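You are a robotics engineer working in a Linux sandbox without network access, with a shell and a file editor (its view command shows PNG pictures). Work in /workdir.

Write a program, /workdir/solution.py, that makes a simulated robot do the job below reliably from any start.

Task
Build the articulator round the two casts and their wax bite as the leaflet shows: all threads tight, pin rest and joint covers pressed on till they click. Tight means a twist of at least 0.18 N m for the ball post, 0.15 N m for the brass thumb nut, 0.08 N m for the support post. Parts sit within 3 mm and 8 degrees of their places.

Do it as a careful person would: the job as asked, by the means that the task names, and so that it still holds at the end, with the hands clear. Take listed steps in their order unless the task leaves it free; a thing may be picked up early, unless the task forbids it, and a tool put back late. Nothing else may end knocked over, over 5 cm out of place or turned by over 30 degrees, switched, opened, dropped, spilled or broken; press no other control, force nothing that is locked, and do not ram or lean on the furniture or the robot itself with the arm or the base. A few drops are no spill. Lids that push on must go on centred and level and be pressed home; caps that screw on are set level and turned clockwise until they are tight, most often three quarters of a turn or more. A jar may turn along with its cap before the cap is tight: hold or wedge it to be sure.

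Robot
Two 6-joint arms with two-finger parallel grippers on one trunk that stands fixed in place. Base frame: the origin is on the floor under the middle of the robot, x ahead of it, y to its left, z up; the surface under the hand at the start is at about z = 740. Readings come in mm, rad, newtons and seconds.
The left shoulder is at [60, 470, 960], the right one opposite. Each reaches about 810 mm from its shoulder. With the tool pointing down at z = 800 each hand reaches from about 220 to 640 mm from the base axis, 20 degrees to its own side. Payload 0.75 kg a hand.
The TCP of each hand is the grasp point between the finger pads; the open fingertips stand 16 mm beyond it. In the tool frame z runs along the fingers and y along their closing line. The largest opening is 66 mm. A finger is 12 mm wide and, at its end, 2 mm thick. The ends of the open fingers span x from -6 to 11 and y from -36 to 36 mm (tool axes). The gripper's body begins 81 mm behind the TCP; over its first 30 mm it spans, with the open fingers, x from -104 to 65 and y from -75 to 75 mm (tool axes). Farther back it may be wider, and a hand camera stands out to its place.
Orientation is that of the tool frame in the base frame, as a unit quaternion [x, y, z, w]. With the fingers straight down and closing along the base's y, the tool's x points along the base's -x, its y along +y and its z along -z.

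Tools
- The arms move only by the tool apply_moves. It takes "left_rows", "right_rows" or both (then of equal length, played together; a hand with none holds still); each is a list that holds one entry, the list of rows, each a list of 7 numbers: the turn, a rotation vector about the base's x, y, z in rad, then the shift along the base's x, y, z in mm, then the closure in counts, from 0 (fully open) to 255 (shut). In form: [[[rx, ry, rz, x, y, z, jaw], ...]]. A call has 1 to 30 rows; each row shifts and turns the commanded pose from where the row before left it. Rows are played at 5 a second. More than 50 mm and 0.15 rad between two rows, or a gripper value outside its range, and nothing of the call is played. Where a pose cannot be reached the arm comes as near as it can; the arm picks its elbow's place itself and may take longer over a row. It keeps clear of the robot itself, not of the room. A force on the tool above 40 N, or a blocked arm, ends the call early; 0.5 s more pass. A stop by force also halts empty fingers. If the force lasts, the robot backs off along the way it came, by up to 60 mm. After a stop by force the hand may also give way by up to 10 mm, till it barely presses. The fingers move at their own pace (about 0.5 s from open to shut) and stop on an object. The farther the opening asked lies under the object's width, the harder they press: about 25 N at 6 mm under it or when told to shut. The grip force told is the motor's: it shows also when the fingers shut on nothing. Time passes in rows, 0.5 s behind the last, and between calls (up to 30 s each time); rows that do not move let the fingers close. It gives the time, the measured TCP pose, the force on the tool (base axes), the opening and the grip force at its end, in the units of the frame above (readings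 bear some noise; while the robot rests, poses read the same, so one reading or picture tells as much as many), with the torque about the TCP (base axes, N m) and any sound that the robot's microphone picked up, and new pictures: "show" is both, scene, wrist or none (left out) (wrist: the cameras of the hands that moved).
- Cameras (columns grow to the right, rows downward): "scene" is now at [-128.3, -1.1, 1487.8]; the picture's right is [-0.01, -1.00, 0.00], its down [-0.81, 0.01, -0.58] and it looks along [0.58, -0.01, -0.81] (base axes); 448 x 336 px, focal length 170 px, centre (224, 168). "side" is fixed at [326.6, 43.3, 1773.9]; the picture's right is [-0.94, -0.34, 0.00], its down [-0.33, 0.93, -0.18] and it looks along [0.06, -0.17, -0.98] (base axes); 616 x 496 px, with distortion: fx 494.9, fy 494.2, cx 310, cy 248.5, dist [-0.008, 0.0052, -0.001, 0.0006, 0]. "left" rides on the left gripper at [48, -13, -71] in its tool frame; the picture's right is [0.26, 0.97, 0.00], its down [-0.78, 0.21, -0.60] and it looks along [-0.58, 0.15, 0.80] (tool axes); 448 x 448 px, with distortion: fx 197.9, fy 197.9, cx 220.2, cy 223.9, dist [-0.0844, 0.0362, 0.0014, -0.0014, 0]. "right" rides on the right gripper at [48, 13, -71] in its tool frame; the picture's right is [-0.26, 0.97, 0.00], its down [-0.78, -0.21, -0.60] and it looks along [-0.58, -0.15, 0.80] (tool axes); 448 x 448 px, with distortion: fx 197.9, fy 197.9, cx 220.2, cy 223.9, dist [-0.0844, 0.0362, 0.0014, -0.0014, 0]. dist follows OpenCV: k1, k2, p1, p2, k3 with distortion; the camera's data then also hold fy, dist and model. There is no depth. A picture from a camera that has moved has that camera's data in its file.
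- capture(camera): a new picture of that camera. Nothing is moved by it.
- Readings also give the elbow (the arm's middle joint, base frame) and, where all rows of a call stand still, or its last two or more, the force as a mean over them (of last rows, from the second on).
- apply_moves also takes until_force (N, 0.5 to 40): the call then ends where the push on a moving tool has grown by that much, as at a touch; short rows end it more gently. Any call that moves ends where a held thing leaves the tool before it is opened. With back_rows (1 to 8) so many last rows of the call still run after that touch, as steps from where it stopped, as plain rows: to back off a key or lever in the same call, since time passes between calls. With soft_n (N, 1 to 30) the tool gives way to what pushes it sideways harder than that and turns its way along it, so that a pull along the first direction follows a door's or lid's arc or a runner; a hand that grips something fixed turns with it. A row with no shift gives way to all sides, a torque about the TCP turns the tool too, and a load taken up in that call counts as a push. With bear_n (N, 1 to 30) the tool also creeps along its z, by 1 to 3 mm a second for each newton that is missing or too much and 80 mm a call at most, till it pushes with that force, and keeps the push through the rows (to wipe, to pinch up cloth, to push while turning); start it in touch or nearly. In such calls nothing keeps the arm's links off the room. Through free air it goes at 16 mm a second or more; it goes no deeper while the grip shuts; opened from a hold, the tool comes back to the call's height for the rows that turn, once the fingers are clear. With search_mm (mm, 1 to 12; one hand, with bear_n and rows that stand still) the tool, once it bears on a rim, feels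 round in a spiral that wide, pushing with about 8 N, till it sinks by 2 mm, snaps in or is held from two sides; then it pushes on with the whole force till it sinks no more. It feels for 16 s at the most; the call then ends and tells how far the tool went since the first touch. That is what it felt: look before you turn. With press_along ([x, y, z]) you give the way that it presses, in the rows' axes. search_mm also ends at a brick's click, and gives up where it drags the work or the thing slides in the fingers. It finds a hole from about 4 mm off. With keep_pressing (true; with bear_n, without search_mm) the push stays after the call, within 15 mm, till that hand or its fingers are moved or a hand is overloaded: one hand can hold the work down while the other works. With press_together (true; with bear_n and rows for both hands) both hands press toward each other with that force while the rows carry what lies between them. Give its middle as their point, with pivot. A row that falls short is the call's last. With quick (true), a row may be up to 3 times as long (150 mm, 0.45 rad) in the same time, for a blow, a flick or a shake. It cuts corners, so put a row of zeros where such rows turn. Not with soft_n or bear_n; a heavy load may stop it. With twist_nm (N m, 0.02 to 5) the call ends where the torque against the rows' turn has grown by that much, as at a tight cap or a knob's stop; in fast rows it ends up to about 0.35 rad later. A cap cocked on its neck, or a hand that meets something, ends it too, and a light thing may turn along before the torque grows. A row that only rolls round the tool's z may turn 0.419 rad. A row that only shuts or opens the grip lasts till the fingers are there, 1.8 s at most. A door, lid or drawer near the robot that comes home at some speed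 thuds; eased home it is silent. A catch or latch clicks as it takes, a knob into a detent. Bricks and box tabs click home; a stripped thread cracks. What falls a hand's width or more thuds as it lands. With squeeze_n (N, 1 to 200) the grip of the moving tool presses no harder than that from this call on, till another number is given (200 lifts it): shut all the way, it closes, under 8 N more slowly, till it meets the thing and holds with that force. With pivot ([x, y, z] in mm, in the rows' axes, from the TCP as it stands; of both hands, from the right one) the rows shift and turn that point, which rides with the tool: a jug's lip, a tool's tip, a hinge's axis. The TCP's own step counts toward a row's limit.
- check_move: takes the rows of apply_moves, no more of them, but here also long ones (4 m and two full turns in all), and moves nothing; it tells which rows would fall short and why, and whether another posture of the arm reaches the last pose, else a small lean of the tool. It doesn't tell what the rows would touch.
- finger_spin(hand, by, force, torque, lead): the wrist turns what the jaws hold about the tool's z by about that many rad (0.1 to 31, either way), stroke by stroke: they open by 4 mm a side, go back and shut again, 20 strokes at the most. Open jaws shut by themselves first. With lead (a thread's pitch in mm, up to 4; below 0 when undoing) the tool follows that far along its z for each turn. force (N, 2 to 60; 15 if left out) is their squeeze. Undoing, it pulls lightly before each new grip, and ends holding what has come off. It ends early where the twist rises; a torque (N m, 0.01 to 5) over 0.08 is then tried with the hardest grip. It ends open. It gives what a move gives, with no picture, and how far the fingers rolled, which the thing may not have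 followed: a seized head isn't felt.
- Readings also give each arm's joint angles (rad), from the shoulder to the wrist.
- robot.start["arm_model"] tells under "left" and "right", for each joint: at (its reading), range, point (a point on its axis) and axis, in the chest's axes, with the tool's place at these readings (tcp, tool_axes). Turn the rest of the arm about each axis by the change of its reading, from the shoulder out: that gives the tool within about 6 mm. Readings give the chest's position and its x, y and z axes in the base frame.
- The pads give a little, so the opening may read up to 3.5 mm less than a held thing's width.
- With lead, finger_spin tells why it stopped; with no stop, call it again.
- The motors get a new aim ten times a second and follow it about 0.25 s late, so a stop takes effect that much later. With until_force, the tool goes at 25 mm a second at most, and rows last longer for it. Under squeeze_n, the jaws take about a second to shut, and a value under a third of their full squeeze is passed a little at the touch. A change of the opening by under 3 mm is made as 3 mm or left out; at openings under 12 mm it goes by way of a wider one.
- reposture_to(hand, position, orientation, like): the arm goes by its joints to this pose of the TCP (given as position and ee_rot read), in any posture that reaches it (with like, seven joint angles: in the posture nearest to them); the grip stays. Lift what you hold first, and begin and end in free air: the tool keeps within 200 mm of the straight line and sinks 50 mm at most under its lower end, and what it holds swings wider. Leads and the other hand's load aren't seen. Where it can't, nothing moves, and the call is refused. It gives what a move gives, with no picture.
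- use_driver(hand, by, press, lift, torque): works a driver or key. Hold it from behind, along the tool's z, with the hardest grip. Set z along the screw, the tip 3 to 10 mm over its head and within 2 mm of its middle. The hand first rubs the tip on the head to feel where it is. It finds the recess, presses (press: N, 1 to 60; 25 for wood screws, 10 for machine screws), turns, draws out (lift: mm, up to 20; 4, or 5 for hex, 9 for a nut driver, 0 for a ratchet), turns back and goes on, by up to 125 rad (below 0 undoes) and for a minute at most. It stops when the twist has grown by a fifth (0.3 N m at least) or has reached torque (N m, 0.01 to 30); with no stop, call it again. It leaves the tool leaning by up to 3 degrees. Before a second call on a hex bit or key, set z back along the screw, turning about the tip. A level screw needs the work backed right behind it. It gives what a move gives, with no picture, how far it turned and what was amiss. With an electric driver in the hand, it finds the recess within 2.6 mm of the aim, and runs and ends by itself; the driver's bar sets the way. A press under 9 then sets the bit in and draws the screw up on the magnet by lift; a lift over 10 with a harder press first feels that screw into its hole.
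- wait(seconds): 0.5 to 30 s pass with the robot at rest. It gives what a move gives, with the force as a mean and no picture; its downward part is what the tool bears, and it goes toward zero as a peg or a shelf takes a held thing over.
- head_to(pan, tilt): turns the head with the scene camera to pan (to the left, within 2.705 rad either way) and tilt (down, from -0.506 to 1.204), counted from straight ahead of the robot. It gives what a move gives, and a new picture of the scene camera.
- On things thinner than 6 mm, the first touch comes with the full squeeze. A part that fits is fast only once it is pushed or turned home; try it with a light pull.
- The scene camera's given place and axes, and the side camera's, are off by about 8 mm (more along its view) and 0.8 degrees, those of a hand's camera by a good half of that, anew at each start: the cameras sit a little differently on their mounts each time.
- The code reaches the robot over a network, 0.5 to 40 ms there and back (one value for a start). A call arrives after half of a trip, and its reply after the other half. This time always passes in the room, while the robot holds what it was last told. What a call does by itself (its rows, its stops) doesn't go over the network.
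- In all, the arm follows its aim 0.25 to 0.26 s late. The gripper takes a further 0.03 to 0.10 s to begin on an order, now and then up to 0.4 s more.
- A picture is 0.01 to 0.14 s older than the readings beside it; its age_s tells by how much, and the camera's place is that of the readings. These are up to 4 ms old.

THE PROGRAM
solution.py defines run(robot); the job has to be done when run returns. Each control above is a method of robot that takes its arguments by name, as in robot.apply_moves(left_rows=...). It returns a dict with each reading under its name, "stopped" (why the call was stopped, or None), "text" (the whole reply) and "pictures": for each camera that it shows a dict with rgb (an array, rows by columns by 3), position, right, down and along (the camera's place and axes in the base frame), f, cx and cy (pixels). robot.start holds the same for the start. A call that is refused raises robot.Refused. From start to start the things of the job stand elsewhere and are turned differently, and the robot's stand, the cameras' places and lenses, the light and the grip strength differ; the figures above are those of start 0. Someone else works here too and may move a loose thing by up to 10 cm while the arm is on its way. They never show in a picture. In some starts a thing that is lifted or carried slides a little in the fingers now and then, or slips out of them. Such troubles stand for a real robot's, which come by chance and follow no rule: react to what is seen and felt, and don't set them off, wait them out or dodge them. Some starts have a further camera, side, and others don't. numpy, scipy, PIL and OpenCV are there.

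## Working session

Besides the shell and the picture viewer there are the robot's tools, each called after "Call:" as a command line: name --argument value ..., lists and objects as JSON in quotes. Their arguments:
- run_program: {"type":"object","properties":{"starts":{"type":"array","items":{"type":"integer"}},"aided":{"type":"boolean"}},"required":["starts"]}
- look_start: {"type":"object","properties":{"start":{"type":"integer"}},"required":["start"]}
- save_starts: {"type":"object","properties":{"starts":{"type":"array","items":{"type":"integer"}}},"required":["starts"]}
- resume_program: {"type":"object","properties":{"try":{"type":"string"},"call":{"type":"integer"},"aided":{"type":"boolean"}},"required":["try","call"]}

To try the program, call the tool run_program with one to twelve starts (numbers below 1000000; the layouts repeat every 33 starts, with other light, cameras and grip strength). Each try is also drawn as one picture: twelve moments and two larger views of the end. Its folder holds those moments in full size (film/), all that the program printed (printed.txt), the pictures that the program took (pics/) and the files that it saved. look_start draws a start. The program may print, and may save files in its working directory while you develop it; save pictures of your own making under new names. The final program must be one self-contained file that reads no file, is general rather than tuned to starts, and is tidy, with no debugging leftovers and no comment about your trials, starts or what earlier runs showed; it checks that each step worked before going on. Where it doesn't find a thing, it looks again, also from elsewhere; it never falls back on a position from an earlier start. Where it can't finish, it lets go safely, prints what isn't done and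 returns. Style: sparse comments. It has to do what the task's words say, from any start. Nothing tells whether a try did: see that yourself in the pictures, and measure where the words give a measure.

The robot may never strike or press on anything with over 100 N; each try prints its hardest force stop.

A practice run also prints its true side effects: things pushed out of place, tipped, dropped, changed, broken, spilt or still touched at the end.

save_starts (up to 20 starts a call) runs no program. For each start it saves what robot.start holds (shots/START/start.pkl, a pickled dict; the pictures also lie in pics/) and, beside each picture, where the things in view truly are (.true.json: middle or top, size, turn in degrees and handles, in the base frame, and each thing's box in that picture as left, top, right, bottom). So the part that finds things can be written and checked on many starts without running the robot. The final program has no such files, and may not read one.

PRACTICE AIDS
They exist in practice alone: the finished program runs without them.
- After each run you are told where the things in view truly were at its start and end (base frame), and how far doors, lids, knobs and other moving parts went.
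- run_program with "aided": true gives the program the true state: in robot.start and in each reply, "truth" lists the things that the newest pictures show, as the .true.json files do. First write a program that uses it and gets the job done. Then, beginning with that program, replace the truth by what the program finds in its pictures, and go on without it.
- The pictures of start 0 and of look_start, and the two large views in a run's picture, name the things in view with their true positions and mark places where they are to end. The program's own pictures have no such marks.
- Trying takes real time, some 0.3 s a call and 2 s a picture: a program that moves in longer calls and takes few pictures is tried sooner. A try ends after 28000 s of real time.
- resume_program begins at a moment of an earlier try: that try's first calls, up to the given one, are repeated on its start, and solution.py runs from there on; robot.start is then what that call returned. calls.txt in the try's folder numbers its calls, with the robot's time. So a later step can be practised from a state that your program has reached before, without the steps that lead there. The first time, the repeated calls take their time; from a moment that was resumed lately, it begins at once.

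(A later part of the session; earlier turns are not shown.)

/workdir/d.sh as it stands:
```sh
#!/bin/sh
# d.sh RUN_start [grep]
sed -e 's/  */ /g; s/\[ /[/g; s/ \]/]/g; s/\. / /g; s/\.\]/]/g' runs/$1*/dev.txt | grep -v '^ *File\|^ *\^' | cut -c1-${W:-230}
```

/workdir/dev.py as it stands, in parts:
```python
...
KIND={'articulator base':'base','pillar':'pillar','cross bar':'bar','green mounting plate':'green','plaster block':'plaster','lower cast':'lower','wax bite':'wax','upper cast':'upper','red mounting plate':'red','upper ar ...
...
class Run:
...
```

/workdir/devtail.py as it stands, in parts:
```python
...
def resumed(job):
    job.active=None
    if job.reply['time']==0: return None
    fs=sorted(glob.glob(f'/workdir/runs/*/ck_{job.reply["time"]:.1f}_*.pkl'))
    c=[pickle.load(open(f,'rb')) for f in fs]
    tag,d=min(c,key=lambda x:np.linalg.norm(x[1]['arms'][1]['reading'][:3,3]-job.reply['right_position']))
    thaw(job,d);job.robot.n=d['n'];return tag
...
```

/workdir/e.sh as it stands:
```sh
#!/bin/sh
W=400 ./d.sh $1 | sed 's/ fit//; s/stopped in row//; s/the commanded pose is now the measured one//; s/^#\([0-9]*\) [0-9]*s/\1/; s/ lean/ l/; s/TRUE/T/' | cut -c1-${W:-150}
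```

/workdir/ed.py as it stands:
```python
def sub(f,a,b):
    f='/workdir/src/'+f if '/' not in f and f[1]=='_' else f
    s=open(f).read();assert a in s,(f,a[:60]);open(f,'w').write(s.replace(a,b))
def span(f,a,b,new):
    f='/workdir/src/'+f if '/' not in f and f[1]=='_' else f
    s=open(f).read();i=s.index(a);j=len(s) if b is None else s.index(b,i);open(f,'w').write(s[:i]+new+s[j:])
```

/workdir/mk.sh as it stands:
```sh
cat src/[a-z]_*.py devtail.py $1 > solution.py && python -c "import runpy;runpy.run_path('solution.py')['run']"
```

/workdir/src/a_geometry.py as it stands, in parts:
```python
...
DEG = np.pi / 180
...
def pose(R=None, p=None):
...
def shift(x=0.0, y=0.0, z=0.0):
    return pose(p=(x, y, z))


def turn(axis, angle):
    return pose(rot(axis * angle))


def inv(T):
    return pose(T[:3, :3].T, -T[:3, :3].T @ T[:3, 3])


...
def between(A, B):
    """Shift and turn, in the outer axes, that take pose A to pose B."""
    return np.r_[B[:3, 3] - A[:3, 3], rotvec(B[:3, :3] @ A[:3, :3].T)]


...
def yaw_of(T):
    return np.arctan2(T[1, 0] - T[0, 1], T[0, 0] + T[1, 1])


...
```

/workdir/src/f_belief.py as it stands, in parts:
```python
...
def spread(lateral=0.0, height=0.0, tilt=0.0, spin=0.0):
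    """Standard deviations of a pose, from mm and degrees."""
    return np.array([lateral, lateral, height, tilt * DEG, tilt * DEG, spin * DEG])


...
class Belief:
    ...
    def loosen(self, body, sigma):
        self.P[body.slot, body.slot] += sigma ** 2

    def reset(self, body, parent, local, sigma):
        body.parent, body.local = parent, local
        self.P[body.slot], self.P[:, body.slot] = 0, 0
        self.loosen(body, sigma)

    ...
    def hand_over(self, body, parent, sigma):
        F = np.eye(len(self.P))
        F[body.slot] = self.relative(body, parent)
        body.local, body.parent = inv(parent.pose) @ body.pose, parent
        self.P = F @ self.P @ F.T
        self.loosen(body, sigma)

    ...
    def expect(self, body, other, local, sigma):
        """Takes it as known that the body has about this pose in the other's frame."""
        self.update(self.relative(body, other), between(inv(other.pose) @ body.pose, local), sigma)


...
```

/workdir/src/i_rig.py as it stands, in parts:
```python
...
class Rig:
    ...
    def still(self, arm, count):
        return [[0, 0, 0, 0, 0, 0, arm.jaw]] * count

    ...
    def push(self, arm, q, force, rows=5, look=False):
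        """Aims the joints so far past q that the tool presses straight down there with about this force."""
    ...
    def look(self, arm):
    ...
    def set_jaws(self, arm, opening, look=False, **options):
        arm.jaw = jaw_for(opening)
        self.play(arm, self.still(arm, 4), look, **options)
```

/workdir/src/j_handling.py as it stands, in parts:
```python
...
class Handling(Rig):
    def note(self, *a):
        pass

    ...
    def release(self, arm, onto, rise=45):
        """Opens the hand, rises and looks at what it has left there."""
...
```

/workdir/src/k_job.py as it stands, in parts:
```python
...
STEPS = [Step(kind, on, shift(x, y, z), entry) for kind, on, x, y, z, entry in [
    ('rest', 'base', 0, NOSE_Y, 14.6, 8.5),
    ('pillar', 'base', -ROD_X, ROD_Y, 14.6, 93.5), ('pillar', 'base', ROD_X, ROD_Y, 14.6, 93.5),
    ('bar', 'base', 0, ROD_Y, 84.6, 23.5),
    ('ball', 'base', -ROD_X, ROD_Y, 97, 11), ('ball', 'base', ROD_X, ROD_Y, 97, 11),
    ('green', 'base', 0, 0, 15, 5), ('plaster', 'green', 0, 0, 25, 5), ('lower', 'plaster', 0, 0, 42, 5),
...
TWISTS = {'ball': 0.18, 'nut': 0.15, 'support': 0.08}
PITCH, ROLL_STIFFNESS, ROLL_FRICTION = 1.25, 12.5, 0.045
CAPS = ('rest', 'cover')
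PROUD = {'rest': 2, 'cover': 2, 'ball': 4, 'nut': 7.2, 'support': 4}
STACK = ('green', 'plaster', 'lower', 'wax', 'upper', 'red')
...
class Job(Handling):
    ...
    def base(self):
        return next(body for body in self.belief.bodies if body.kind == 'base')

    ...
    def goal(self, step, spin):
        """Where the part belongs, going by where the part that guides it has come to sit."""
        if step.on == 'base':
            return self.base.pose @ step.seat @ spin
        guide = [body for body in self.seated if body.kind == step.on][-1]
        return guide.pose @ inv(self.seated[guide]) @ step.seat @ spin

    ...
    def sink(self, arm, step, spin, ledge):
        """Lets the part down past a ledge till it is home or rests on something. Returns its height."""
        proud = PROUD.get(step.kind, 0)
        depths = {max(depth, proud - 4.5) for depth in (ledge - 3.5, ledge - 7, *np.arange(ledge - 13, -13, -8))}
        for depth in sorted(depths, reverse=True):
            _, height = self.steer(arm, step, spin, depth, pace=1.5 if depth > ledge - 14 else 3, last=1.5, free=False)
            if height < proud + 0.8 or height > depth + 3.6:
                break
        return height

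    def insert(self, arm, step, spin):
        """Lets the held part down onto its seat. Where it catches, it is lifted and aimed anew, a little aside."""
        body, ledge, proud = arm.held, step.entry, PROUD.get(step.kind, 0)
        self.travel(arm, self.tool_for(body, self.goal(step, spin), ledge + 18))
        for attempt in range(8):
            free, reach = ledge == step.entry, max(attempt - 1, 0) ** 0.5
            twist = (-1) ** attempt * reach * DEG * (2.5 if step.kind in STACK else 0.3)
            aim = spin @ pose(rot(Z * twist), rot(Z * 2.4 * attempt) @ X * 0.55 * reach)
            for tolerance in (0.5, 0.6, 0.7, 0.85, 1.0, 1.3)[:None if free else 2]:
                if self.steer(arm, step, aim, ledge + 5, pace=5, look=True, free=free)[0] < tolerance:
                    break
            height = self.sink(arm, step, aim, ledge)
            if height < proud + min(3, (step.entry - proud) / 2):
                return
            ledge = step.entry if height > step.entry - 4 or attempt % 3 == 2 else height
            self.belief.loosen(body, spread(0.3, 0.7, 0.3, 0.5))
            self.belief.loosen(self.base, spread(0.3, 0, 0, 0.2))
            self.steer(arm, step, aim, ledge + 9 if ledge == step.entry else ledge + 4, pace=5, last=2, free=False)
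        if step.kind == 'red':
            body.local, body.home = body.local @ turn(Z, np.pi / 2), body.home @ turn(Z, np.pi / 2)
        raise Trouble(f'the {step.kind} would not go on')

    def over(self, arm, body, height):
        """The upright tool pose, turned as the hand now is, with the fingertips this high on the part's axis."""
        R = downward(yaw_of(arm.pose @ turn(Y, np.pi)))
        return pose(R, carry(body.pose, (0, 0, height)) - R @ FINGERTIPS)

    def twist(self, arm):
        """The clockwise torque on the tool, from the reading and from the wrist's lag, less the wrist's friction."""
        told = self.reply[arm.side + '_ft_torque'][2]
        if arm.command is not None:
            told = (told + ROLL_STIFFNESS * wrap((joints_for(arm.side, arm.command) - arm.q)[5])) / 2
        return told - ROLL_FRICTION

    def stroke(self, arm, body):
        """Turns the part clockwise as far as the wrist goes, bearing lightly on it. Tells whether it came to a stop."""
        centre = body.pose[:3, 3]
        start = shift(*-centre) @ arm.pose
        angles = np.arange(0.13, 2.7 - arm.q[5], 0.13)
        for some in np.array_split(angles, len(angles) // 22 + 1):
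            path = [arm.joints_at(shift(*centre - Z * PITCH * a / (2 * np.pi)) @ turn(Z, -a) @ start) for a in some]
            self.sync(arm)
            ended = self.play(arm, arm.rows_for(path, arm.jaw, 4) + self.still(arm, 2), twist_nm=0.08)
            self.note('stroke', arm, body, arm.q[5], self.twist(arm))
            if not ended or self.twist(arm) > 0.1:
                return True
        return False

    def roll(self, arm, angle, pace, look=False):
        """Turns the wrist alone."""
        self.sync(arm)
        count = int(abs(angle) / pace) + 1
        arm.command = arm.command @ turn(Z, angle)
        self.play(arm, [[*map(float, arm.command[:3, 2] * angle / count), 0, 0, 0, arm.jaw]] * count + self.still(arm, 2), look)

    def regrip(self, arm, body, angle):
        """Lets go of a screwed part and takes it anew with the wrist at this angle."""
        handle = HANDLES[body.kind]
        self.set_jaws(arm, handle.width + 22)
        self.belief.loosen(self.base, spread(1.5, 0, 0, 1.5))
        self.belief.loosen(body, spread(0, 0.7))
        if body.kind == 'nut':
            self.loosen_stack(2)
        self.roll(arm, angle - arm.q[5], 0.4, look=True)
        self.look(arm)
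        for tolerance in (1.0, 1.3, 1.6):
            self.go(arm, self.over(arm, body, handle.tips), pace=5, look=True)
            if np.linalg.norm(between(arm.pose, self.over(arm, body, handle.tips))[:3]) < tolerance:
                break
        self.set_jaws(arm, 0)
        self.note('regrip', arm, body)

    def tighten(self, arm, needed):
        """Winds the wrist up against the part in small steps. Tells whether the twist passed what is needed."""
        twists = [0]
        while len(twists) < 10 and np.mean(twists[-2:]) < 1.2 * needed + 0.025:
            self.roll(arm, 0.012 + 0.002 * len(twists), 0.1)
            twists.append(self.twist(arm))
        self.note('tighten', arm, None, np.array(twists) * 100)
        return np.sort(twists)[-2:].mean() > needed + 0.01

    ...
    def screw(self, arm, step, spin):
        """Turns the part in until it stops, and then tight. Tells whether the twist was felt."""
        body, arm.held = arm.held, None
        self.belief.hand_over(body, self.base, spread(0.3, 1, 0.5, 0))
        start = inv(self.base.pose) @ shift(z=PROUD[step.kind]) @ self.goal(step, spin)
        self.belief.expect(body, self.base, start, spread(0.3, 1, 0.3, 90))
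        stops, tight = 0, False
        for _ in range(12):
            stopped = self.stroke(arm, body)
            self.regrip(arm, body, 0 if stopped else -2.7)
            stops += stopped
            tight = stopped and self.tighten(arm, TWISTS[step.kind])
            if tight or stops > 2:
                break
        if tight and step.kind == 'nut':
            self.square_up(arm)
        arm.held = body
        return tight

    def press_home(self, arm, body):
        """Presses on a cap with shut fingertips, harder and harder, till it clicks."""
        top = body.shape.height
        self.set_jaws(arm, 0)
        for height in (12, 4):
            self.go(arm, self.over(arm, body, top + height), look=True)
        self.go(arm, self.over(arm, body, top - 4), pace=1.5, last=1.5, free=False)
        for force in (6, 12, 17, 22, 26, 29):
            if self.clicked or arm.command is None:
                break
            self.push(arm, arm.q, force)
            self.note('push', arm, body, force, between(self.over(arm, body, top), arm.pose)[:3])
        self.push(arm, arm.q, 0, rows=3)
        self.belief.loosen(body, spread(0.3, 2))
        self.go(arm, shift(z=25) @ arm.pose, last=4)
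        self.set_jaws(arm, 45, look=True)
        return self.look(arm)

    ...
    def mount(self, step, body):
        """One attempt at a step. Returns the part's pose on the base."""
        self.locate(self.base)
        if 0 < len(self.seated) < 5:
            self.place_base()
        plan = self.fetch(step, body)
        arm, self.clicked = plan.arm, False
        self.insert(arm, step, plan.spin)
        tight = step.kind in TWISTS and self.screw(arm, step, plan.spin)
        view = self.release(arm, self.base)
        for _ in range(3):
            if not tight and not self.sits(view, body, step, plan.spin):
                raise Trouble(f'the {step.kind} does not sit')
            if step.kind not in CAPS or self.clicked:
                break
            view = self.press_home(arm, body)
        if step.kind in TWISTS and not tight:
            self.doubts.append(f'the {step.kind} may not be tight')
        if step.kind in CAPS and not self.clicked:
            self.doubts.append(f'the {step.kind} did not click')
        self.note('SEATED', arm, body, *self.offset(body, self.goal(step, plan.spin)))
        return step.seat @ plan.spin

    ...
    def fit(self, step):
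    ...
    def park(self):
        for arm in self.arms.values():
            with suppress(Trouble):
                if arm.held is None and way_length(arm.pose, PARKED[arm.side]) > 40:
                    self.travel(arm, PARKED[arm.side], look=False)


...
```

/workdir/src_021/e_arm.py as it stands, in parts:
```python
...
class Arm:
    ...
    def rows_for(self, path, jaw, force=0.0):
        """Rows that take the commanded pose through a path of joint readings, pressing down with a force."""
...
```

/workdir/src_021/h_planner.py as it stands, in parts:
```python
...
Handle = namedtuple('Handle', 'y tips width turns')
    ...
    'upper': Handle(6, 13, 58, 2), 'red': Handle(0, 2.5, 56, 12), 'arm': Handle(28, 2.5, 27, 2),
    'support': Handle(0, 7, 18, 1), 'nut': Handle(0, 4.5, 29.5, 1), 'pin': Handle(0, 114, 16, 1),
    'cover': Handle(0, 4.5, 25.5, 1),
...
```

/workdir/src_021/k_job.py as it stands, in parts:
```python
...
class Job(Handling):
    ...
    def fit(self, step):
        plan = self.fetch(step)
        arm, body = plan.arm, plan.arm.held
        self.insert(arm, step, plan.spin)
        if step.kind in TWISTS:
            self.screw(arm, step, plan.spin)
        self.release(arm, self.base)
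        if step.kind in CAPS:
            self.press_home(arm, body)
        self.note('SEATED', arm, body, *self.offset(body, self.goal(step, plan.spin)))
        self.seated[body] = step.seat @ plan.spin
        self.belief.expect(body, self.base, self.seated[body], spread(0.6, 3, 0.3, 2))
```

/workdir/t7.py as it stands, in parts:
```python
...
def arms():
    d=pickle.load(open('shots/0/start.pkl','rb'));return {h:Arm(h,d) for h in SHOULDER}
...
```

```bash
cd /workdir; W=200 ./e.sh 022 | grep -v " aim \| in pin\|hover\|lifted\|shut" | sed 's/B\[[^]]*\] //' | cut -c1-190
```

```text
621 regrip nut 0.7 y-164.6 t0.7 r w28.1 l0 F[3 0 -0]
623 square plaster 0.64 y-5.7 t0.3 T[1.4 -1.6 93] y-6 t0 r w28.1 l0 F[2 -0 1] -0.07 -0.26
632 over support 0.86 y-179.5 t0.5 r w16.8 l1 F[2 2 3] 0.26 14.18 14.0
633 in support 0.86 y-179.5 t0.3 r w16.8 l1 F[1 1 2] 0.52 5.45 5.5
634 in support 0.86 y-179.6 t0.2 r w16.8 l1 F[3 3 4] 0.29 2.84 2.0
635 stroke support 0.86 y-179.6 t0.3 r w16.8 l1 F[6 6 -0] 1.2 0.01
636 stroke support 0.86 y-179.6 t0.3 r w16.8 l0 F[8 5 3] 2.64 -0.03
642 regrip support 0.86 y179.9 t0.8 r w17.0 l0 F[7 6 -0]
643 stroke support 0.86 y179.9 t0.8 r w17.0 l0 F[-2 1 6] 0.04 0.02
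644 stroke support 0.86 y179.9 t0.8 r w17.0 l0 F[8 8 3] 2.64 -0.03
649 regrip support 0.87 y179.9 t0.8 r w17.0 l0 F[8 7 1]
650 stroke support 0.87 y179.9 t0.8 r w17.0 l0 F[-2 0 5] 0.04 0.03
651 stroke support 0.87 y179.9 t0.8 r w17.0 l0 F[8 6 4] 2.63 0.01
657 regrip support 0.85 y179.8 t0.8 r w16.8 l0 F[10 8 -1]
658 stroke support 0.85 y179.8 t0.8 r w17.0 l0 F[-2 -3 3] 0.04 0.01
 #659 apply_moves {'twist_nm': 0.08} STOP  21 (right hand): the torque grew by the amount asked;  []
660 stroke support 0.85 y179.8 t0.8 r w17.0 l0 F[-0 0 0] 2.59 -0.16
667 regrip support 0.82 y179.9 t0.6 r w17.0 l0 F[-6 -6 0]
670 tighten r w17.0 l0 F[-4 -4 0] [0 3.9 9.4 15.8]
671 long r w17.0 l0 F[-1 -3 1] 0.14 0.18
672 long r w16.8 l0 F[-1 -2 2] 0.05 0.11
673 long r w16.8 l0 F[-0 -1 2] 0.07 0.1
674 long r w16.8 l0 F[-4 -6 -1] 0.15 0.17
675 nm r w17.0 l0 F[-5 -6 -1] 0.1 True 0.12
681 regrip support 0.79 y179.7 t0.5 r w16.6 l0 F[-5 -4 -0]
690 tighten r w16.8 l0 F[-7 -6 0] [0 2.3 20.6 18.7 12.8 13.2 16.3 10.9 11.6 9.8]
695 regrip support 0.83 y179.7 t0.4 r w16.3 l0 F[-5 -4 -0]
704 tighten r w16.6 l0 F[-3 -5 0] [0 6.4 13.6 3.4 7 10.7 7.1 10.1 11.5 12.6]
709 regrip support 0.81 y179.7 t0.4 r w16.8 l0 F[-3 -3 -1]
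 #710 finger_spin {'hand': 'right', 'by': 1.5, 'force': 60, 'torque': 0.15, 'lead': 1.0} STOP the twist at the wrist rose to the torque asked for ['fingers rolled: 0.209', 'strokes: 2']
715 regrip support 0.8 y179.7 t0.4 r w17.0 l0 F[9 8 0]
724 tighten r w17.0 l0 F[8 5 -1] [0 4.6 2.4 13.6 12.1 18.8 10.4 10.2 10.2 10.9]
726 SEATED support 0.77 y180.0 t1.0 r w29.0 l0 F[-0 0 -5] 1.21 -0.26
CHECKPOINT step 16 call 726
736 over pin 0.87 y90.4 t0.1 T[-0.6 -60.9 141.5] y-4 t3 l w14.6 l33 F[6 -13 2] 0.29 112.21 114.0
739 over pin 0.88 y90.4 t0.3 T[-0.6 -60.9 142.5] y-4 t3 l w14.6 l33 F[1 -2 3] 0.95 112.16 114.0
740 over pin 0.87 y90.4 t0.2 T[-1.3 -61.6 143.5] y-4 t3 l w14.6 l33 F[-5 12 -4] 1.28 113.7 114.0
741 over pin 0.88 y90.2 t0.7 T[0.4 -57.4 144.5] y-4 t4 l w14.6 l34 F[1 -1 2] 3.95 115.0 114.0
742 over pin 0.88 y90.8 t0.3 T[-2.7 -61.5 142.5] y-4 t3 l w14.6 l33 F[5 -10 0] 1.92 112.77 114.0
743 over pin 0.91 y90.7 t0.1 T[-2.7 -61.5 143.5] y-4 t3 l w14.6 l33 F[4 -6 -2] 2.01 113.37 114.0
744 over pin 0.88 y90.7 t0.2 T[-1.3 -61.6 143.5] y-4 t3 l w14.6 l33 F[-5 11 -3] 1.32 113.75 114.0
762 sits pin 0.7 y88.7 t1.1 T[-0.6 -60.9 31.5] y-4 t0 l w26.6 l34 F[1 -0 -5] 2.65 1.15 False
762 SEATED pin 0.7 y88.7 t1.1 T[-0.6 -60.9 31.5] y-4 t0 l w26.6 l34 F[1 -0 -5] 2.65 1.15
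CHECKPOINT step 17 call 762
771 over cover 0.97 y165.3 t0.5 r w24.7 l1 F[5 4 3] 0.99 5.97 11.0
772 over cover 0.88 y165.1 t0.3 r w24.7 l1 F[-1 -2 -4] 0.69 11.83 11.0
773 over cover 0.98 y165.2 t0.2 r w24.7 l1 F[5 4 -2] 0.51 12.01 11.0
774 in cover 0.98 y165.5 t0.1 r w24.7 l1 F[3 2 4] 0.59 4.9 2.5
775 in cover 0.98 y165.5 t0.3 r w24.7 l1 F[-1 -1 7] 0.96 4.58 -1.0
776 in cover 0.98 y165.5 t0.2 r w24.7 l1 F[-1 -1 -4] 0.93 13.85 15.0
777 over cover 0.91 y165.4 t0.2 r w24.7 l2 F[9 7 -1] 0.22 12.14 11.0
778 in cover 0.91 y165.5 t0.1 r w24.7 l2 F[4 2 8] 1.4 5.25 2.5
779 in cover 0.91 y165.5 t0.3 r w24.7 l2 F[4 3 11] 1.74 4.15 -1.0
780 in cover 0.91 y165.5 t0.2 r w24.7 l2 F[1 1 -4] 1.85 16.92 15.0
781 over cover 0.75 y165.8 t0.3 r w24.7 l2 F[12 10 0] 0.55 11.07 11.0
782 over cover 0.84 y165.8 t0.2 r w24.7 l2 F[-3 -2 -4] 0.5 13.13 11.0
783 in cover 0.84 y165.8 t0.4 r w24.7 l1 F[1 1 4] 0.66 4.04 2.5
784 in cover 0.84 y165.7 t0.3 r w24.7 l1 F[7 7 4] 0.8 3.22 -1.0
786 sits cover 0.92 y166.1 t0.3 r w36.5 l2 F[2 1 -4] 0.48 2.28 False
 #791 apply_moves {} STOP None ['heard: snap']
791 push cover 0.97 y166.2 t0.1 r w0.0 l0 F[-4 -2 10] 6 [-0.6 -0.5 -1.5]
794 sits cover 0.96 y166.2 t0.2 r w44.6 l0 F[5 5 -1] 0.59 0.69 False
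794 SEATED cover 0.96 y166.2 t0.2 r w44.6 l0 F[5 5 -1] 0.59 0.69
CHECKPOINT step 18 call 794
803 over cover 0.9 y135.5 t0.3 r w24.7 l18 F[-4 -2 1] 1.98 10.33 11.0
804 over cover 0.85 y135.5 t0.2 r w24.7 l19 F[-7 -4 -1] 1.18 10.94 11.0
805 over cover 0.9 y135.3 t0.3 r w24.7 l19 F[-5 -3 1] 0.23 10.89 11.0
806 in cover 0.9 y135.4 t0.2 r w24.7 l19 F[0 1 7] 0.71 4.61 2.5
807 in cover 0.9 y135.6 t0.5 r w24.5 l19 F[-0 0 9] 1.69 3.31 -1.0
809 sits cover 0.87 y135.9 t0.9 r w36.5 l19 F[0 -1 -4] 1.58 3.86 False
814 push cover 0.78 y136.1 t1.7 r w0.0 l1 F[1 1 12] 6 [2.1 1.1 1.2]
815 push cover 0.78 y136.1 t1.7 r w0.0 l1 F[5 5 19] 12 [2.1 1.1 1.1]
816 push cover 0.78 y136.1 t1.7 r w0.0 l1 F[2 5 21] 17 [1.8 0.8 1.1]
817 push cover 0.78 y136.1 t1.7 r w0.0 l1 F[7 6 31] 22 [1.7 0.7 1]
818 push cover 0.78 y136.1 t1.7 r w0.0 l1 F[10 10 38] 26 [1.4 0.4 0.9]
 #819 apply_moves {} STOP  3 (right hand): the force on the tool passed its limit at 40 N (the readings are from after the stop);  []
820 push cover 0.78 y136.1 t1.7 r w0.0 l1 F[-2 -2 -1] 29 [1.3 0.2 1.4]
824 sits cover 0.8 y135.8 t1.7 r w45.6 l1 F[3 2 -1] 1.45 -3.07 False
829 push cover 0.7 y136.2 t1.6 r w0.0 l0 F[-2 -1 11] 6 [0.8 0.3 1.9]
830 push cover 0.7 y136.2 t1.6 r w0.0 l0 F[4 4 20] 12 [1 -0.3 1.7]
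 #831 apply_moves {} STOP None ['heard: snap']
831 push cover 0.7 y136.2 t1.6 r w0.0 l0 F[2 4 21] 17 [0.6 0.1 0.9]
834 sits cover 0.92 y136.2 t1.4 r w45.1 l0 F[-1 0 -4] 0.73 -1.98 False
834 SEATED cover 0.92 y136.2 t1.4 r w45.1 l0 F[-1 0 -4] 0.73 -1.98
CHECKPOINT step 19 call 834
```

```bash
cd /workdir; cat > t13.py <<'E'
from dev import *
r=Run('022')
for n in range(620,626):
    o=r.log[n-r.off][2];print(n,'q5 %.3f'%o['right_joint angles'][6],'tz %.2f'%o['right_ft_torque'][2],end='; ')
print()
for n in (773,774,775,778,779,783,784,785,806,807): print(n,np.round(r.log[n-r.off][2]['right_position'],1),end='; ')
E
python t13.py
cat > p.py <<'E'
from ed import sub, span
sub('k_job.py',"if height < proud + 0.8 or height > depth + 3.6:","if height < proud + 0.8 or height > depth + (3.6 if depth < ledge - 4 else 6):")
sub('k_job.py',"[0] < tolerance:","[0] < tolerance * (2 if step.kind == 'pin' else 1):")
sub('k_job.py',"'rest': 2, 'cover': 2,","'rest': 2.5, 'cover': 2.5,")
sub('k_job.py',"""        for force in (6, 12, 17, 22, 26, 29):
            if self.clicked or arm.command is None:
                break
            self.push(arm, arm.q, force)
            self.note('push', arm, body, force, between(self.over(arm, body, top), arm.pose)[:3])
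        self.push(arm, arm.q, 0, rows=3)
""","""        self.press(arm, (6, 12, 17, 21, 24, 27))
""")
sub('k_job.py',"""    def press_home(self""","""    def press(self, arm, forces):
        \"\"\"Presses down harder and harder, till something clicks.\"\"\"
        for force in forces:
            if self.clicked or arm.command is None or arm.force[2] > 33:
                break
            self.push(arm, arm.q, force)
            self.note('push', arm, None, force, arm.pose[:3, 3])
        self.push(arm, arm.q, 0, rows=3)

    def press_home(self""")
sub('k_job.py','''"""Presses on a cap with shut fingertips, harder and harder, till it clicks."""''','''"""Presses on a cap with shut fingertips."""''')
sub('k_job.py',"""        tight = step.kind in TWISTS and self.screw""","""        if step.kind in CAPS:
            self.press(arm, (8, 13, 17))
        tight = step.kind in TWISTS and self.screw""")
E
python p.py
cat > ex6.py <<'E'
def main(robot):
    job=Job(robot);tag=resumed(job);arm=job.arms['right'];B=job.belief
    for b,T in job.seated.items():
        y=yaw_of(inv(T)@b.local) if b.kind=='plaster' else 0
        B.reset(b,job.base,T@turn(Z,y),spread(.6,.2,.2,2));b.lost=False
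    job.base.lost=False
    nut=list(job.seated)[-1]
    def yaws():
        t={KIND[x['name']]+str(int(x['foot_top_z'][0]>800)):x['yaw'] for x in robot.raw if x['name'] in KIND}
        return [int(t.get(k,0)-t['base0']) for k in ('red1','plaster1','upper1','wax1','lower0','arm1')]+[t['base0']]
    def step(a,tag):
        job.roll(arm,a,.1,look=True);y=yaws();job.note(tag,None,None,arm.q[5]/DEG,job.twist(arm)+.045,arm.force[2],arm.reading[2,3],y);return y[0]
    job.look(arm)
    for force in (12,18,7):
        job.regrip(arm,nut,0.6)
        for k in range(40):
            if step(-.05,'back')>=2: break
        job.regrip(arm,nut,-.3)
        job.push(arm,arm.q,force)
        for k in range(40):
            step(.035,f'on {force}')
            if job.twist(arm)>.19: break
    arm.held=nut;job.release(arm,job.base)
    for s in STEPS[-2:]: job.fit(s)
    job.park();print(job.doubts)
E
sh mk.sh ex6.py
```

```text
620 q5 0.009 tz 0.02; 621 q5 0.014 tz -0.03; 622 q5 0.014 tz -0.01; 623 q5 -0.002 tz -0.21; 624 q5 -0.021 tz -0.04; 625 q5 -0.017 tz 0.02; 
773 [ 473.5 -113.8  904. ]; 774 [ 473.3 -113.4  896.9]; 775 [ 473.9 -112.7  896.6]; 778 [ 474.8 -111.5  897.2]; 779 [ 475.4 -111.7  896.1]; 783 [ 475.1 -112.4  895.4]; 784 [ 474.9 -112.3  894.6]; 785 [ 475.6 -111.6  893.2]; 806 [ 401.  -198.5  899. ]; 807 [ 401.6 -198.   897.7]; 
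```

Call:
resume_program --try "021_start8" --call 614 --aided true

```text
start 8: the program ran to its end; ended at 1898 s after 182 calls; force stops 0; side effects: none; picture: runs/023_start8/film.png
truly, at the start (base frame, mm): articulator base middle [506.0, -162.0, 794.0], turned -95.0 degrees; pillar middle [528.0, 185.0, 781.0], turned -90.0 degrees; pillar middle [476.0, 185.0, 781.0], turned -90.0 degrees; cross bar middle [400.0, 37.0, 746.0], turned -106.0 degrees; green mounting plate middle [349.0, -412.0, 747.0], turned -80.0 degrees; plaster block middle [568.0, -308.0, 751.0], turned -88.0 degrees; lower cast middle [490.0, -389.0, 752.0], turned -77.0 degrees; wax bite middle [377.0, -301.0, 745.0], turned -56.0 degrees; upper cast middle [458.0, -298.0, 754.0], turned -88.0 degrees; plaster block middle [504.0, -504.0, 751.0], turned -99.0 degrees; red mounting plate middle [621.0, -436.0, 756.0], turned -88.0 degrees; upper arm middle [587.0, 63.0, 751.0], turned -90.0 degrees; guide pin middle [579.0, 186.0, 812.0], turned -90.0 degrees; ball post middle [475.0, 6.0, 758.0], turned -90.0 degrees; ball post middle [317.0, -133.0, 758.0], turned -89.0 degrees; pin rest middle [344.0, -205.0, 748.0], turned -102.0 degrees
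truly, at the end (base frame, mm): articulator base middle [386.0, -114.0, 794.0], turned -131.0 degrees; pillar middle [400.0, -200.0, 790.0], turned 179.0 degrees; cross bar middle [435.0, -158.0, 831.0], turned -131.0 degrees; green mounting plate middle [387.0, -115.0, 762.0], turned -133.0 degrees; plaster block middle [386.0, -115.0, 844.0], turned -131.0 degrees; lower cast middle [387.0, -116.0, 794.0], turned -134.0 degrees; wax bite middle [383.0, -112.0, 807.0], turned -134.0 degrees; upper cast middle [387.0, -115.0, 823.0], turned -132.0 degrees; plaster block middle [387.0, -116.0, 776.0], turned -133.0 degrees; red mounting plate middle [387.0, -115.0, 866.0], turned -131.0 degrees; upper arm middle [389.0, -116.0, 871.0], turned -131.0 degrees; guide pin middle [579.0, 186.0, 812.0], turned -90.0 degrees; ball post middle [400.0, -199.0, 855.0], turned -123.0 degrees; ball post middle [472.0, -116.0, 855.0], turned -126.0 degrees; pin rest middle [340.0, -74.0, 763.0], turned -170.0 degrees; brass thumb nut middle [387.0, -115.0, 877.0], turned 158.0 degrees
[]
```

```bash
cd /workdir; W=200 ./e.sh 023 | grep -v " aim \| in pin\|hover\|lifted\|shut" | sed 's/B\[[^]]*\] //; s/,//g' | cut -c1-150 | awk '{printf "%s%s", $0, (NR%2?" | ":"\n")}'
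```

```text
621 regrip nut 0.56 y-165.5 t0.3 r w28.3 l0 F[-0 -0 0] | 622 back 32.99 -0.24 0.1 891.3 [-7 -7 -6 -4 -3 1 -131.0]
623 back 30.1 -0.21 0.7 891.5 [-7 -7 -6 -4 -3 1 -131.0] | 624 back 26.61 -0.1 -0.3 891.5 [-7 -7 -6 -4 -3 1 -131.0]
625 back 23.57 -0.05 0.2 891.7 [-7 -7 -6 -4 -3 1 -131.0] | 626 back 20.57 -0.04 0.5 891.7 [-7 -7 -6 -4 -3 1 -131.0]
627 back 17.74 -0.05 0.6 891.7 [-7 -7 -6 -4 -3 1 -131.0] | 628 back 15.07 -0.05 0.6 891.7 [-7 -7 -6 -4 -3 1 -131.0]
629 back 12.29 -0.07 -0.1 892.0 [-7 -7 -6 -4 -3 1 -131.0] | 630 back 8.94 0.01 -0.2 893.0 [-6 -7 -6 -4 -3 1 -131.0]
631 back 6.41 -0.06 -0.2 892.9 [-6 -6 -6 -4 -3 0 -131.0] | 632 back 3.35 -0.03 -0.6 892.8 [-3 -5 -5 -4 -3 1 -131.0]
633 back 0.66 -0.07 -0.1 893.1 [-3 -5 -5 -4 -3 0 -131.0] | 634 back -2.33 -0.05 -0.4 892.9 [-1 -3 -4 -4 -3 0 -131.0]
635 back -5.2 -0.05 0.1 893.0 [0 -2 -3 -3 -3 0 -131.0] | 636 back -8.26 -0.02 -0.4 893.0 [1 -2 -3 -3 -3 0 -131.0]
637 back -10.93 -0.03 0.3 893.3 [1 -1 -3 -3 -3 0 -131.0] | 638 back -13.35 -0.11 0.1 893.3 [1 -1 -3 -3 -3 0 -131.0]
639 back -16.55 -0.05 0.6 893.2 [1 -1 -2 -3 -3 0 -131.0] | 640 back -19.49 -0.02 0.9 893.2 [2 -1 -2 -2 -3 0 -131.0]
644 regrip nut 0.3 y-165.5 t0.3 r w28.3 l0 F[-4 -5 1] | 646 on 12 -16.18 0.09 13.4 889.7 [0 0 -2 -2 -3 1 -131.0]
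647 on 12 -13.45 0.03 15.4 889.6 [0 0 -2 -2 -3 1 -131.0] | 648 on 12 -11.87 0.07 15.6 889.6 [0 0 -2 -2 -3 1 -131.0]
649 on 12 -9.87 0.09 15.3 889.6 [0 0 -2 -2 -3 1 -131.0] | 650 on 12 -7.82 0.08 15.7 889.6 [0 0 -2 -2 -3 1 -131.0]
651 on 12 -6.11 0.1 16.6 889.6 [0 -1 -2 -2 -3 1 -131.0] | 652 on 12 -3.84 0.08 17.2 889.6 [0 -1 -2 -2 -3 1 -131.0]
653 on 12 -1.94 0.09 16.9 889.6 [0 -1 -2 -2 -3 1 -131.0] | 654 on 12 0.15 0.1 15.9 889.6 [0 -1 -2 -2 -3 1 -131.0]
655 on 12 2.1 0.1 15.9 889.5 [0 -1 -2 -2 -3 1 -131.0] | 656 on 12 4.11 0.1 15.6 889.5 [0 -1 -2 -2 -3 1 -131.0]
657 on 12 6.13 0.08 16.4 889.4 [0 -1 -2 -2 -3 1 -131.0] | 658 on 12 8.2 0.1 17.3 889.4 [0 -1 -2 -2 -3 1 -131.0]
659 on 12 9.96 0.11 15.7 889.4 [0 -1 -2 -2 -3 1 -131.0] | 660 on 12 12.18 0.08 17.4 889.3 [0 -1 -2 -2 -3 1 -131.0]
661 on 12 13.95 0.14 17.9 889.3 [0 -1 -2 -2 -3 1 -131.0] | 662 on 12 15.75 0.14 17.2 889.3 [-1 -1 -2 -2 -3 1 -131.0]
663 on 12 17.82 0.15 16.3 889.3 [-1 -1 -2 -2 -3 1 -131.0] | 664 on 12 19.55 0.18 16.9 889.2 [-1 -1 -2 -2 -3 1 -131.0]
665 on 12 21.58 0.22 17.0 889.2 [-1 -1 -2 -2 -3 1 -131.0] | 666 on 12 23.71 0.21 14.0 889.1 [-1 -1 -2 -2 -3 1 -131.0]
667 on 12 25.29 0.29 15.3 889.0 [-1 -1 -3 -3 -3 0 -131.0] | 673 regrip nut 0.42 y-165.5 t0.3 r w28.8 l0 F[8 8 -1]
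674 back 31.89 -0.17 0.2 891.8 [-1 -2 -3 -3 -3 0 -131.0] | 675 back 28.87 -0.13 0.1 891.8 [-1 -2 -3 -3 -3 0 -131.0]
676 back 25.65 -0.07 0.4 891.8 [-1 -2 -3 -3 -3 1 -131.0] | 677 back 23.57 -0.2 0.1 891.8 [0 -2 -3 -3 -3 1 -131.0]
678 back 20.22 -0.11 -0.5 891.8 [0 -2 -3 -3 -3 1 -131.0] | 679 back 17.03 -0.07 -0.9 891.8 [0 -2 -3 -3 -3 1 -131.0]
680 back 14.33 -0.07 -0.2 891.9 [0 -2 -3 -3 -3 1 -131.0] | 681 back 11.73 -0.11 -0.3 891.9 [0 -2 -3 -3 -3 1 -131.0]
682 back 8.71 -0.09 -1.0 891.9 [0 -2 -3 -3 -3 1 -131.0] | 683 back 5.92 -0.11 1.1 891.9 [0 -1 -3 -3 -3 1 -131.0]
684 back 2.86 -0.08 -0.4 891.9 [0 -1 -2 -2 -3 1 -131.0] | 685 back 0.03 -0.08 -1.0 891.9 [1 -1 -2 -2 -3 1 -131.0]
686 back -2.73 -0.11 -0.7 891.9 [1 -1 -2 -2 -3 1 -131.0] | 687 back -5.61 -0.08 0.0 891.9 [1 -1 -2 -2 -3 1 -131.0]
688 back -8.6 -0.05 -0.5 891.9 [1 0 -2 -2 -3 1 -131.0] | 689 back -11.54 -0.07 -0.3 891.9 [1 0 -2 -2 -3 0 -131.0]
690 back -14.21 -0.1 0.2 891.9 [2 0 -2 -2 -3 0 -131.0] | 694 regrip nut 0.69 y-165.4 t0.6 r w28.3 l0 F[0 2 0]
696 on 18 -15.88 0.05 18.2 887.4 [2 0 -2 -2 -2 1 -131.0] | 697 on 18 -13.97 0.08 19.2 887.4 [2 0 -2 -2 -2 1 -131.0]
698 on 18 -11.79 0.06 20.3 887.3 [1 0 -2 -2 -2 1 -131.0] | 699 on 18 -9.84 0.08 20.1 887.3 [1 0 -2 -2 -2 1 -131.0]
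700 on 18 -7.9 0.07 19.2 887.3 [1 0 -2 -2 -2 1 -131.0] | 701 on 18 -5.85 0.05 18.2 887.3 [1 0 -2 -2 -2 1 -131.0]
702 on 18 -3.98 0.09 19.6 887.3 [1 0 -2 -2 -2 1 -131.0] | 703 on 18 -1.8 0.09 19.5 887.3 [1 0 -2 -2 -2 1 -131.0]
704 on 18 0.06 0.08 20.3 887.0 [1 0 -2 -2 -2 1 -131.0] | 705 on 18 1.91 0.13 23.9 886.9 [1 0 -2 -2 -2 1 -131.0]
706 on 18 3.97 0.1 22.8 886.9 [1 -1 -2 -2 -2 1 -131.0] | 707 on 18 6.08 0.1 22.2 886.9 [1 -1 -2 -2 -2 1 -131.0]
708 on 18 8.24 0.09 21.9 886.9 [1 -1 -2 -2 -2 1 -131.0] | 709 on 18 9.81 0.13 21.6 886.9 [1 -1 -2 -2 -2 1 -131.0]
710 on 18 11.67 0.18 21.5 886.8 [1 -1 -2 -2 -2 1 -131.0] | 711 on 18 13.7 0.15 21.8 886.9 [1 -1 -2 -2 -2 1 -131.0]
712 on 18 16.18 0.11 21.9 886.8 [1 -1 -2 -2 -2 1 -131.0] | 713 on 18 17.96 0.17 21.8 887.1 [1 -1 -2 -2 -2 1 -131.0]
714 on 18 19.67 0.2 21.4 887.1 [1 -1 -2 -2 -2 1 -131.0] | 715 on 18 21.69 0.17 21.8 887.1 [0 -1 -2 -2 -2 1 -131.0]
716 on 18 23.37 0.24 21.7 887.1 [0 -1 -2 -2 -2 1 -131.0] | 720 regrip nut 0.41 y-165.4 t0.6 r w28.8 l0 F[1 0 -1]
721 back 31.43 -0.09 -0.4 891.3 [1 -1 -2 -2 -3 1 -131.0] | 722 back 28.76 -0.1 -0.3 891.3 [1 -1 -2 -2 -2 1 -131.0]
723 back 25.81 -0.11 -0.1 891.3 [1 -1 -2 -2 -2 1 -131.0] | 724 back 23.32 -0.22 -0.2 891.3 [1 -1 -2 -2 -2 1 -131.0]
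725 back 20.91 -0.26 0.1 891.4 [1 -1 -2 -2 -2 1 -131.0] | 726 back 17.09 -0.1 0.1 891.4 [1 -1 -2 -2 -2 1 -131.0]
727 back 13.88 -0.04 0.9 891.4 [1 -1 -2 -2 -2 1 -131.0] | 728 back 11.19 -0.05 0.5 891.4 [0 -1 -2 -2 -2 0 -131.0]
729 back 8.18 -0.04 0.5 891.4 [0 -1 -2 -2 -2 0 -131.0] | 730 back 5.5 -0.06 -0.3 891.5 [1 0 -2 -2 -2 0 -131.0]
731 back 2.62 -0.03 -0.3 891.5 [1 0 -2 -2 -2 0 -131.0] | 732 back -0.55 -0.0 -0.6 891.5 [2 0 -1 -2 -2 0 -131.0]
737 regrip nut 0.73 y-165.0 t0.8 r w28.8 l0 F[1 3 1] | 739 on 7 -15.79 0.06 13.3 891.4 [1 1 -1 -2 -2 0 -131.0]
740 on 7 -13.82 0.07 13.9 891.3 [1 0 -1 -2 -2 0 -131.0] | 741 on 7 -11.83 0.08 13.3 891.3 [0 0 -1 -2 -2 0 -131.0]
742 on 7 -9.9 0.1 13.0 891.3 [0 0 -1 -2 -2 0 -131.0] | 743 on 7 -7.73 0.07 11.9 891.3 [0 0 -1 -2 -2 0 -131.0]
744 on 7 -5.68 0.07 10.8 891.3 [0 0 -1 -2 -2 0 -131.0] | 745 on 7 -3.94 0.12 12.7 891.2 [0 0 -1 -2 -2 0 -131.0]
746 on 7 -1.81 0.09 12.6 891.2 [0 0 -1 -2 -2 0 -131.0] | 747 on 7 0.2 0.12 13.1 891.1 [0 0 -1 -2 -2 0 -131.0]
748 on 7 1.87 0.16 12.2 891.1 [0 0 -1 -2 -2 0 -131.0] | 749 on 7 3.72 0.19 11.1 891.1 [0 0 -1 -2 -2 0 -131.0]
750 on 7 5.69 0.19 9.9 891.1 [0 0 -1 -2 -2 0 -131.0] | 751 on 7 7.88 0.19 9.4 890.9 [0 0 -2 -2 -2 0 -131.0]
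752 on 7 9.89 0.15 9.8 890.7 [0 0 -2 -2 -2 0 -131.0] | 753 on 7 11.92 0.16 10.4 890.4 [0 0 -2 -2 -2 0 -131.0]
754 on 7 14.02 0.12 7.5 890.1 [0 0 -2 -2 -3 0 -131.0] | 755 on 7 16.45 0.04 8.3 889.8 [0 0 -2 -2 -3 0 -131.0]
756 on 7 18.45 0.04 9.1 889.6 [0 0 -2 -2 -2 0 -131.0] | 757 on 7 20.18 0.12 8.9 889.4 [0 0 -2 -2 -2 0 -131.0]
758 on 7 21.74 0.2 9.8 889.3 [0 0 -2 -2 -3 0 -131.0] | 759 on 7 23.39 0.27 10.1 889.2 [-1 0 -2 -3 -3 0 -131.0]
770 over cover 0.93 y165.5 t0.7 r w24.7 l1 F[11 8 1] 0.32 13.84 11.0 | 771 in cover 0.93 y165.6 t0.2 r w24.7 l1 F[11 8 3] 0.47 5.33 2.5
772 in cover 0.93 y165.6 t0.1 r w24.7 l1 F[-9 -8 5] 0.89 1.25 -1.0 | 773 push r w24.7 l1 F[0 -0 12] 8 [476.4 -112.3 890.6]
 #774 apply_moves {} STOP None ['heard: snap'] | 774 push r w24.7 l1 F[8 7 19] 13 [476.6 -112.6 889.7]
777 sits cover 0.91 y166.5 t0.5 r w36.5 l2 F[-2 -1 -5] 0.51 -0.04 False | 777 SEATED cover 0.91 y166.5 t0.5 r w36.5 l2 F[-2 -1 -5] 0.51 -0.04
784 over cover 0.87 y135.2 t0.5 r w24.5 l19 F[-0 0 2] 1.22 11.02 11.0 | 785 over cover 0.87 y135.5 t0.2 r w24.5 l19 F[1 1 3] 0.95 10.79 11.0
786 over cover 0.89 y135.6 t0.6 r w24.5 l19 F[-1 -0 0] 2.16 9.07 11.0 | 787 over cover 0.91 y135.6 t0.2 r w24.5 l19 F[-5 -4 -0] 0.7 10.25 11.0
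788 in cover 0.91 y135.7 t0.2 r w24.5 l19 F[0 1 5] 1.47 5.06 2.5 | 789 in cover 0.91 y135.7 t0.4 r w24.5 l20 F[-0 -0 8] 1.77 3.37 -1.0
790 push r w24.5 l19 F[2 1 7] 8 [401.3 -197.4 894] | 791 push r w24.5 l19 F[3 4 17] 13 [400.2 -198.1 893.6]
 #792 apply_moves {} STOP None ['heard: snap'] | 792 push r w24.5 l18 F[6 5 19] 17 [398.7 -198.5 892]
795 sits cover 0.94 y134.7 t0.6 r w36.5 l19 F[0 0 -5] 1.06 0.09 False | 795 SEATED cover 0.94 y134.7 t0.6 r w36.5 l19 F[0 0 -5] 1.06 0.09
```

```bash
cd /workdir; cat > p.py <<'E'
from ed import sub, span
span('k_job.py','    def tighten(','    def press(','''    def tighten(self, arm, needed, bearing):
        """Winds the wrist up against the part in small steps. Returns the twist that it reached."""
        if bearing:
            self.push(arm, arm.q, bearing, rows=3)
        twists = [0]
        while len(twists) < 15 and np.mean(twists[-2:]) < 1.15 * needed + 0.035:
            self.roll(arm, min(0.014 + 0.002 * len(twists), 0.03), 0.1)
            twists.append(self.twist(arm))
        self.note('tighten', arm, None, np.array(twists) * 100)
        return np.sort(twists)[-2:].mean()

    def loosen_stack(self, degrees):
        for body in self.seated:
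            if body.kind in STACK:
                self.belief.loosen(body, spread(0.1 * degrees, 0, 0, degrees))

    def square_up(self, arm):
        """Where the nut has dragged the casts round in the play of their keys, undoing it drags them back."""
        block = [body for body in self.seated if body.kind == 'plaster'][-1]
        for count in range(12):
            askew = yaw_of(inv(self.base.pose) @ block.pose)
            self.note('square', arm, block, arm.q[5] / DEG, self.twist(arm))
            if askew > (-1.5 if count else -3.5) * DEG:
                return
            self.roll(arm, -0.09, 0.05, look=True)
            self.loosen_stack(1.5)
            self.look(arm)

    def screw(self, arm, step, spin):
        """Turns the part in until it stops, and then tight. Tells whether the twist was felt."""
        body, arm.held = arm.held, None
        self.belief.hand_over(body, self.base, spread(0.3, 1, 0.5, 0))
        start = inv(self.base.pose) @ shift(z=PROUD[step.kind]) @ self.goal(step, spin)
        self.belief.expect(body, self.base, start, spread(0.3, 1, 0.3, 90))
        needed, bearing, twists = TWISTS[step.kind], STACK_BEARING * (step.kind == 'nut'), [0]
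        for _ in range(14):
            stopped = self.stroke(arm, body, max(bearing, 4))
            self.regrip(arm, body, 0 if stopped else -2.7)
            if stopped:
                if step.kind == 'nut':
                    self.square_up(arm)
                twists.append(self.tighten(arm, needed, bearing))
            if twists[-1] > needed + 0.025 or np.sum(np.array(twists) > 0.7 * needed) > 2:
                break
        arm.held = body
        return twists[-1] > needed

''')
sub('k_job.py','''    def stroke(self, arm, body):
        """Turns the part clockwise as far as the wrist goes, bearing lightly on it.''','''    def stroke(self, arm, body, bearing):
        """Turns the part clockwise as far as the wrist goes, bearing on it.''')
sub('k_job.py',"arm.rows_for(path, arm.jaw, 4) + self.still(arm, 2), twist_nm=0.08)","arm.rows_for(path, arm.jaw, bearing) + self.still(arm, 2), twist_nm=0.06 + 0.005 * bearing)")
sub('k_job.py',"        angles = np.arange(0.13, 2.7 - arm.q[5], 0.13)\n","        angles = np.arange(0.13, 2.7 - arm.q[5], 0.13)\n        if bearing > 5:\n            self.push(arm, arm.q, bearing, rows=3)\n")
sub('k_job.py',"self.twist(arm) > 0.1:","self.twist(arm) > 0.08 + 0.005 * bearing:")
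sub('k_job.py',"CAPS = (","STACK_BEARING = 10  # Pressed with this force, the stack of casts does not turn along with the nut.\nCAPS = (")
sub('h_planner.py',"'nut': Handle(0, 4.5,","'nut': Handle(0, 5.5,")
sub('k_job.py',"""        self.set_jaws(arm, handle.width + 22)
""","""        if arm.force[2] > 7:
            self.push(arm, arm.q, 0, rows=2)
        self.set_jaws(arm, handle.width + 22)
""")
sub('k_job.py',"""                break
        arm.held = body
        return twists""","""                break
        self.push(arm, arm.q, 0, rows=2)
        arm.held = body
        return twists""")
E
python p.py; cat t7.py; ls runs; cat t3.out | tail -15 | cut -c1-200
```

```text
from dev import *
# planner on true layouts: which parts can be moved directly
BT=pose(rot(Z*-125*DEG),[395,-100,740])
def arms():
    d=pickle.load(open('shots/0/start.pkl','rb'));return {h:Arm(h,d) for h in SHOULDER}
A=arms()
for s in range(33):
    B=Belief(list(A.values()))
    for k,T in truths(s):B.add(Body(k,T),spread())
    txt=''
    for b in B.bodies:
        if b.kind in('arm','bar','base','ball','red','wax'):
            P=Planner(B,b);r=[]
            for h in ('left','right'):
                p=sorted(P.picks(A[h],b.pose),key=lambda x:x[0])
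                r.append('-' if not p else '%d'%(np.arccos(-p[0][1][2,2])/DEG))
            txt+=f' {b.kind}:{"/".join(r)}'
    print(s,txt)
002_start1
004_start1
005_start1
006_start1
006_start2
006_start3
007_start0
007_start11
007_start14
007_start16
007_start20
007_start23
007_start27
007_start30
007_start4
007_start5
007_start7
007_start9
008_start1
009_start1
010_start8
011_start8
012_start8
013_start8
014_start8
015_start8
016_start8
017_start8
018_start8
019_start8
020_start8
021_start8
022_start8
023_start8
27 right 0.1 green:0.60 plaster:0.66 lower:1.00 upper:0.94 plaster:0.69 red:0.85
27 right 0.05 plaster:0.80 red:0.88
27 right 0.14 base:0.90 plaster:0.56 lower:0.97 upper:0.94 red:0.75 arm:0.91
27 right 0.19 base:0.85 bar:0.86 green:0.95 plaster:0.58 lower:1.00 wax:0.84 upper:1.00 plaster:0.51 arm:0.85 ball:0.61 ball:0.93 rest:0.96
[array([-0.75,  0.29, -0.22,  2.7 ,  0.93,  1.86]), array([-0.01,  0.04, -0.29, -0.22,  0.59,  3.84])]
30 left 0.62 base:0.84 bar:0.54 wax:0.82 upper:0.97 arm:0.81 pin:0.75 ball:0.75 ball:0.75 rest:1.00
30 right 0.48 base:0.76 green:0.99 plaster:0.79 lower:1.00 wax:0.77 upper:0.90 plaster:0.64 red:0.72 rest:0.93
30 left 0.3 base:0.89 pillar:0.76 pillar:0.75 bar:0.95 arm:0.76 pin:0.82
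30 left 0.19 pillar:0.81 pillar:0.81 arm:0.92 pin:0.86
30 right 0.18 green:1.00 lower:0.81 wax:0.75 upper:1.00 plaster:0.57 red:0.81
30 right 0.1 plaster:0.65 lower:0.93 upper:0.86 plaster:0.68 red:0.87
30 right 0.04 red:0.77
30 right 0.13 base:0.75 plaster:0.72 upper:0.95 red:0.75 arm:0.83
30 right 0.24 base:0.82 bar:0.85 green:0.96 plaster:0.66 lower:0.99 wax:0.81 upper:0.94 arm:0.76 ball:0.69 ball:0.50 rest:0.98
[array([-1.  , -0.16,  0.09,  2.79, -0.23,  0.72]), array([ 0.49,  0.37, -0.72, -2.12, -0.73, -0.85])]
```

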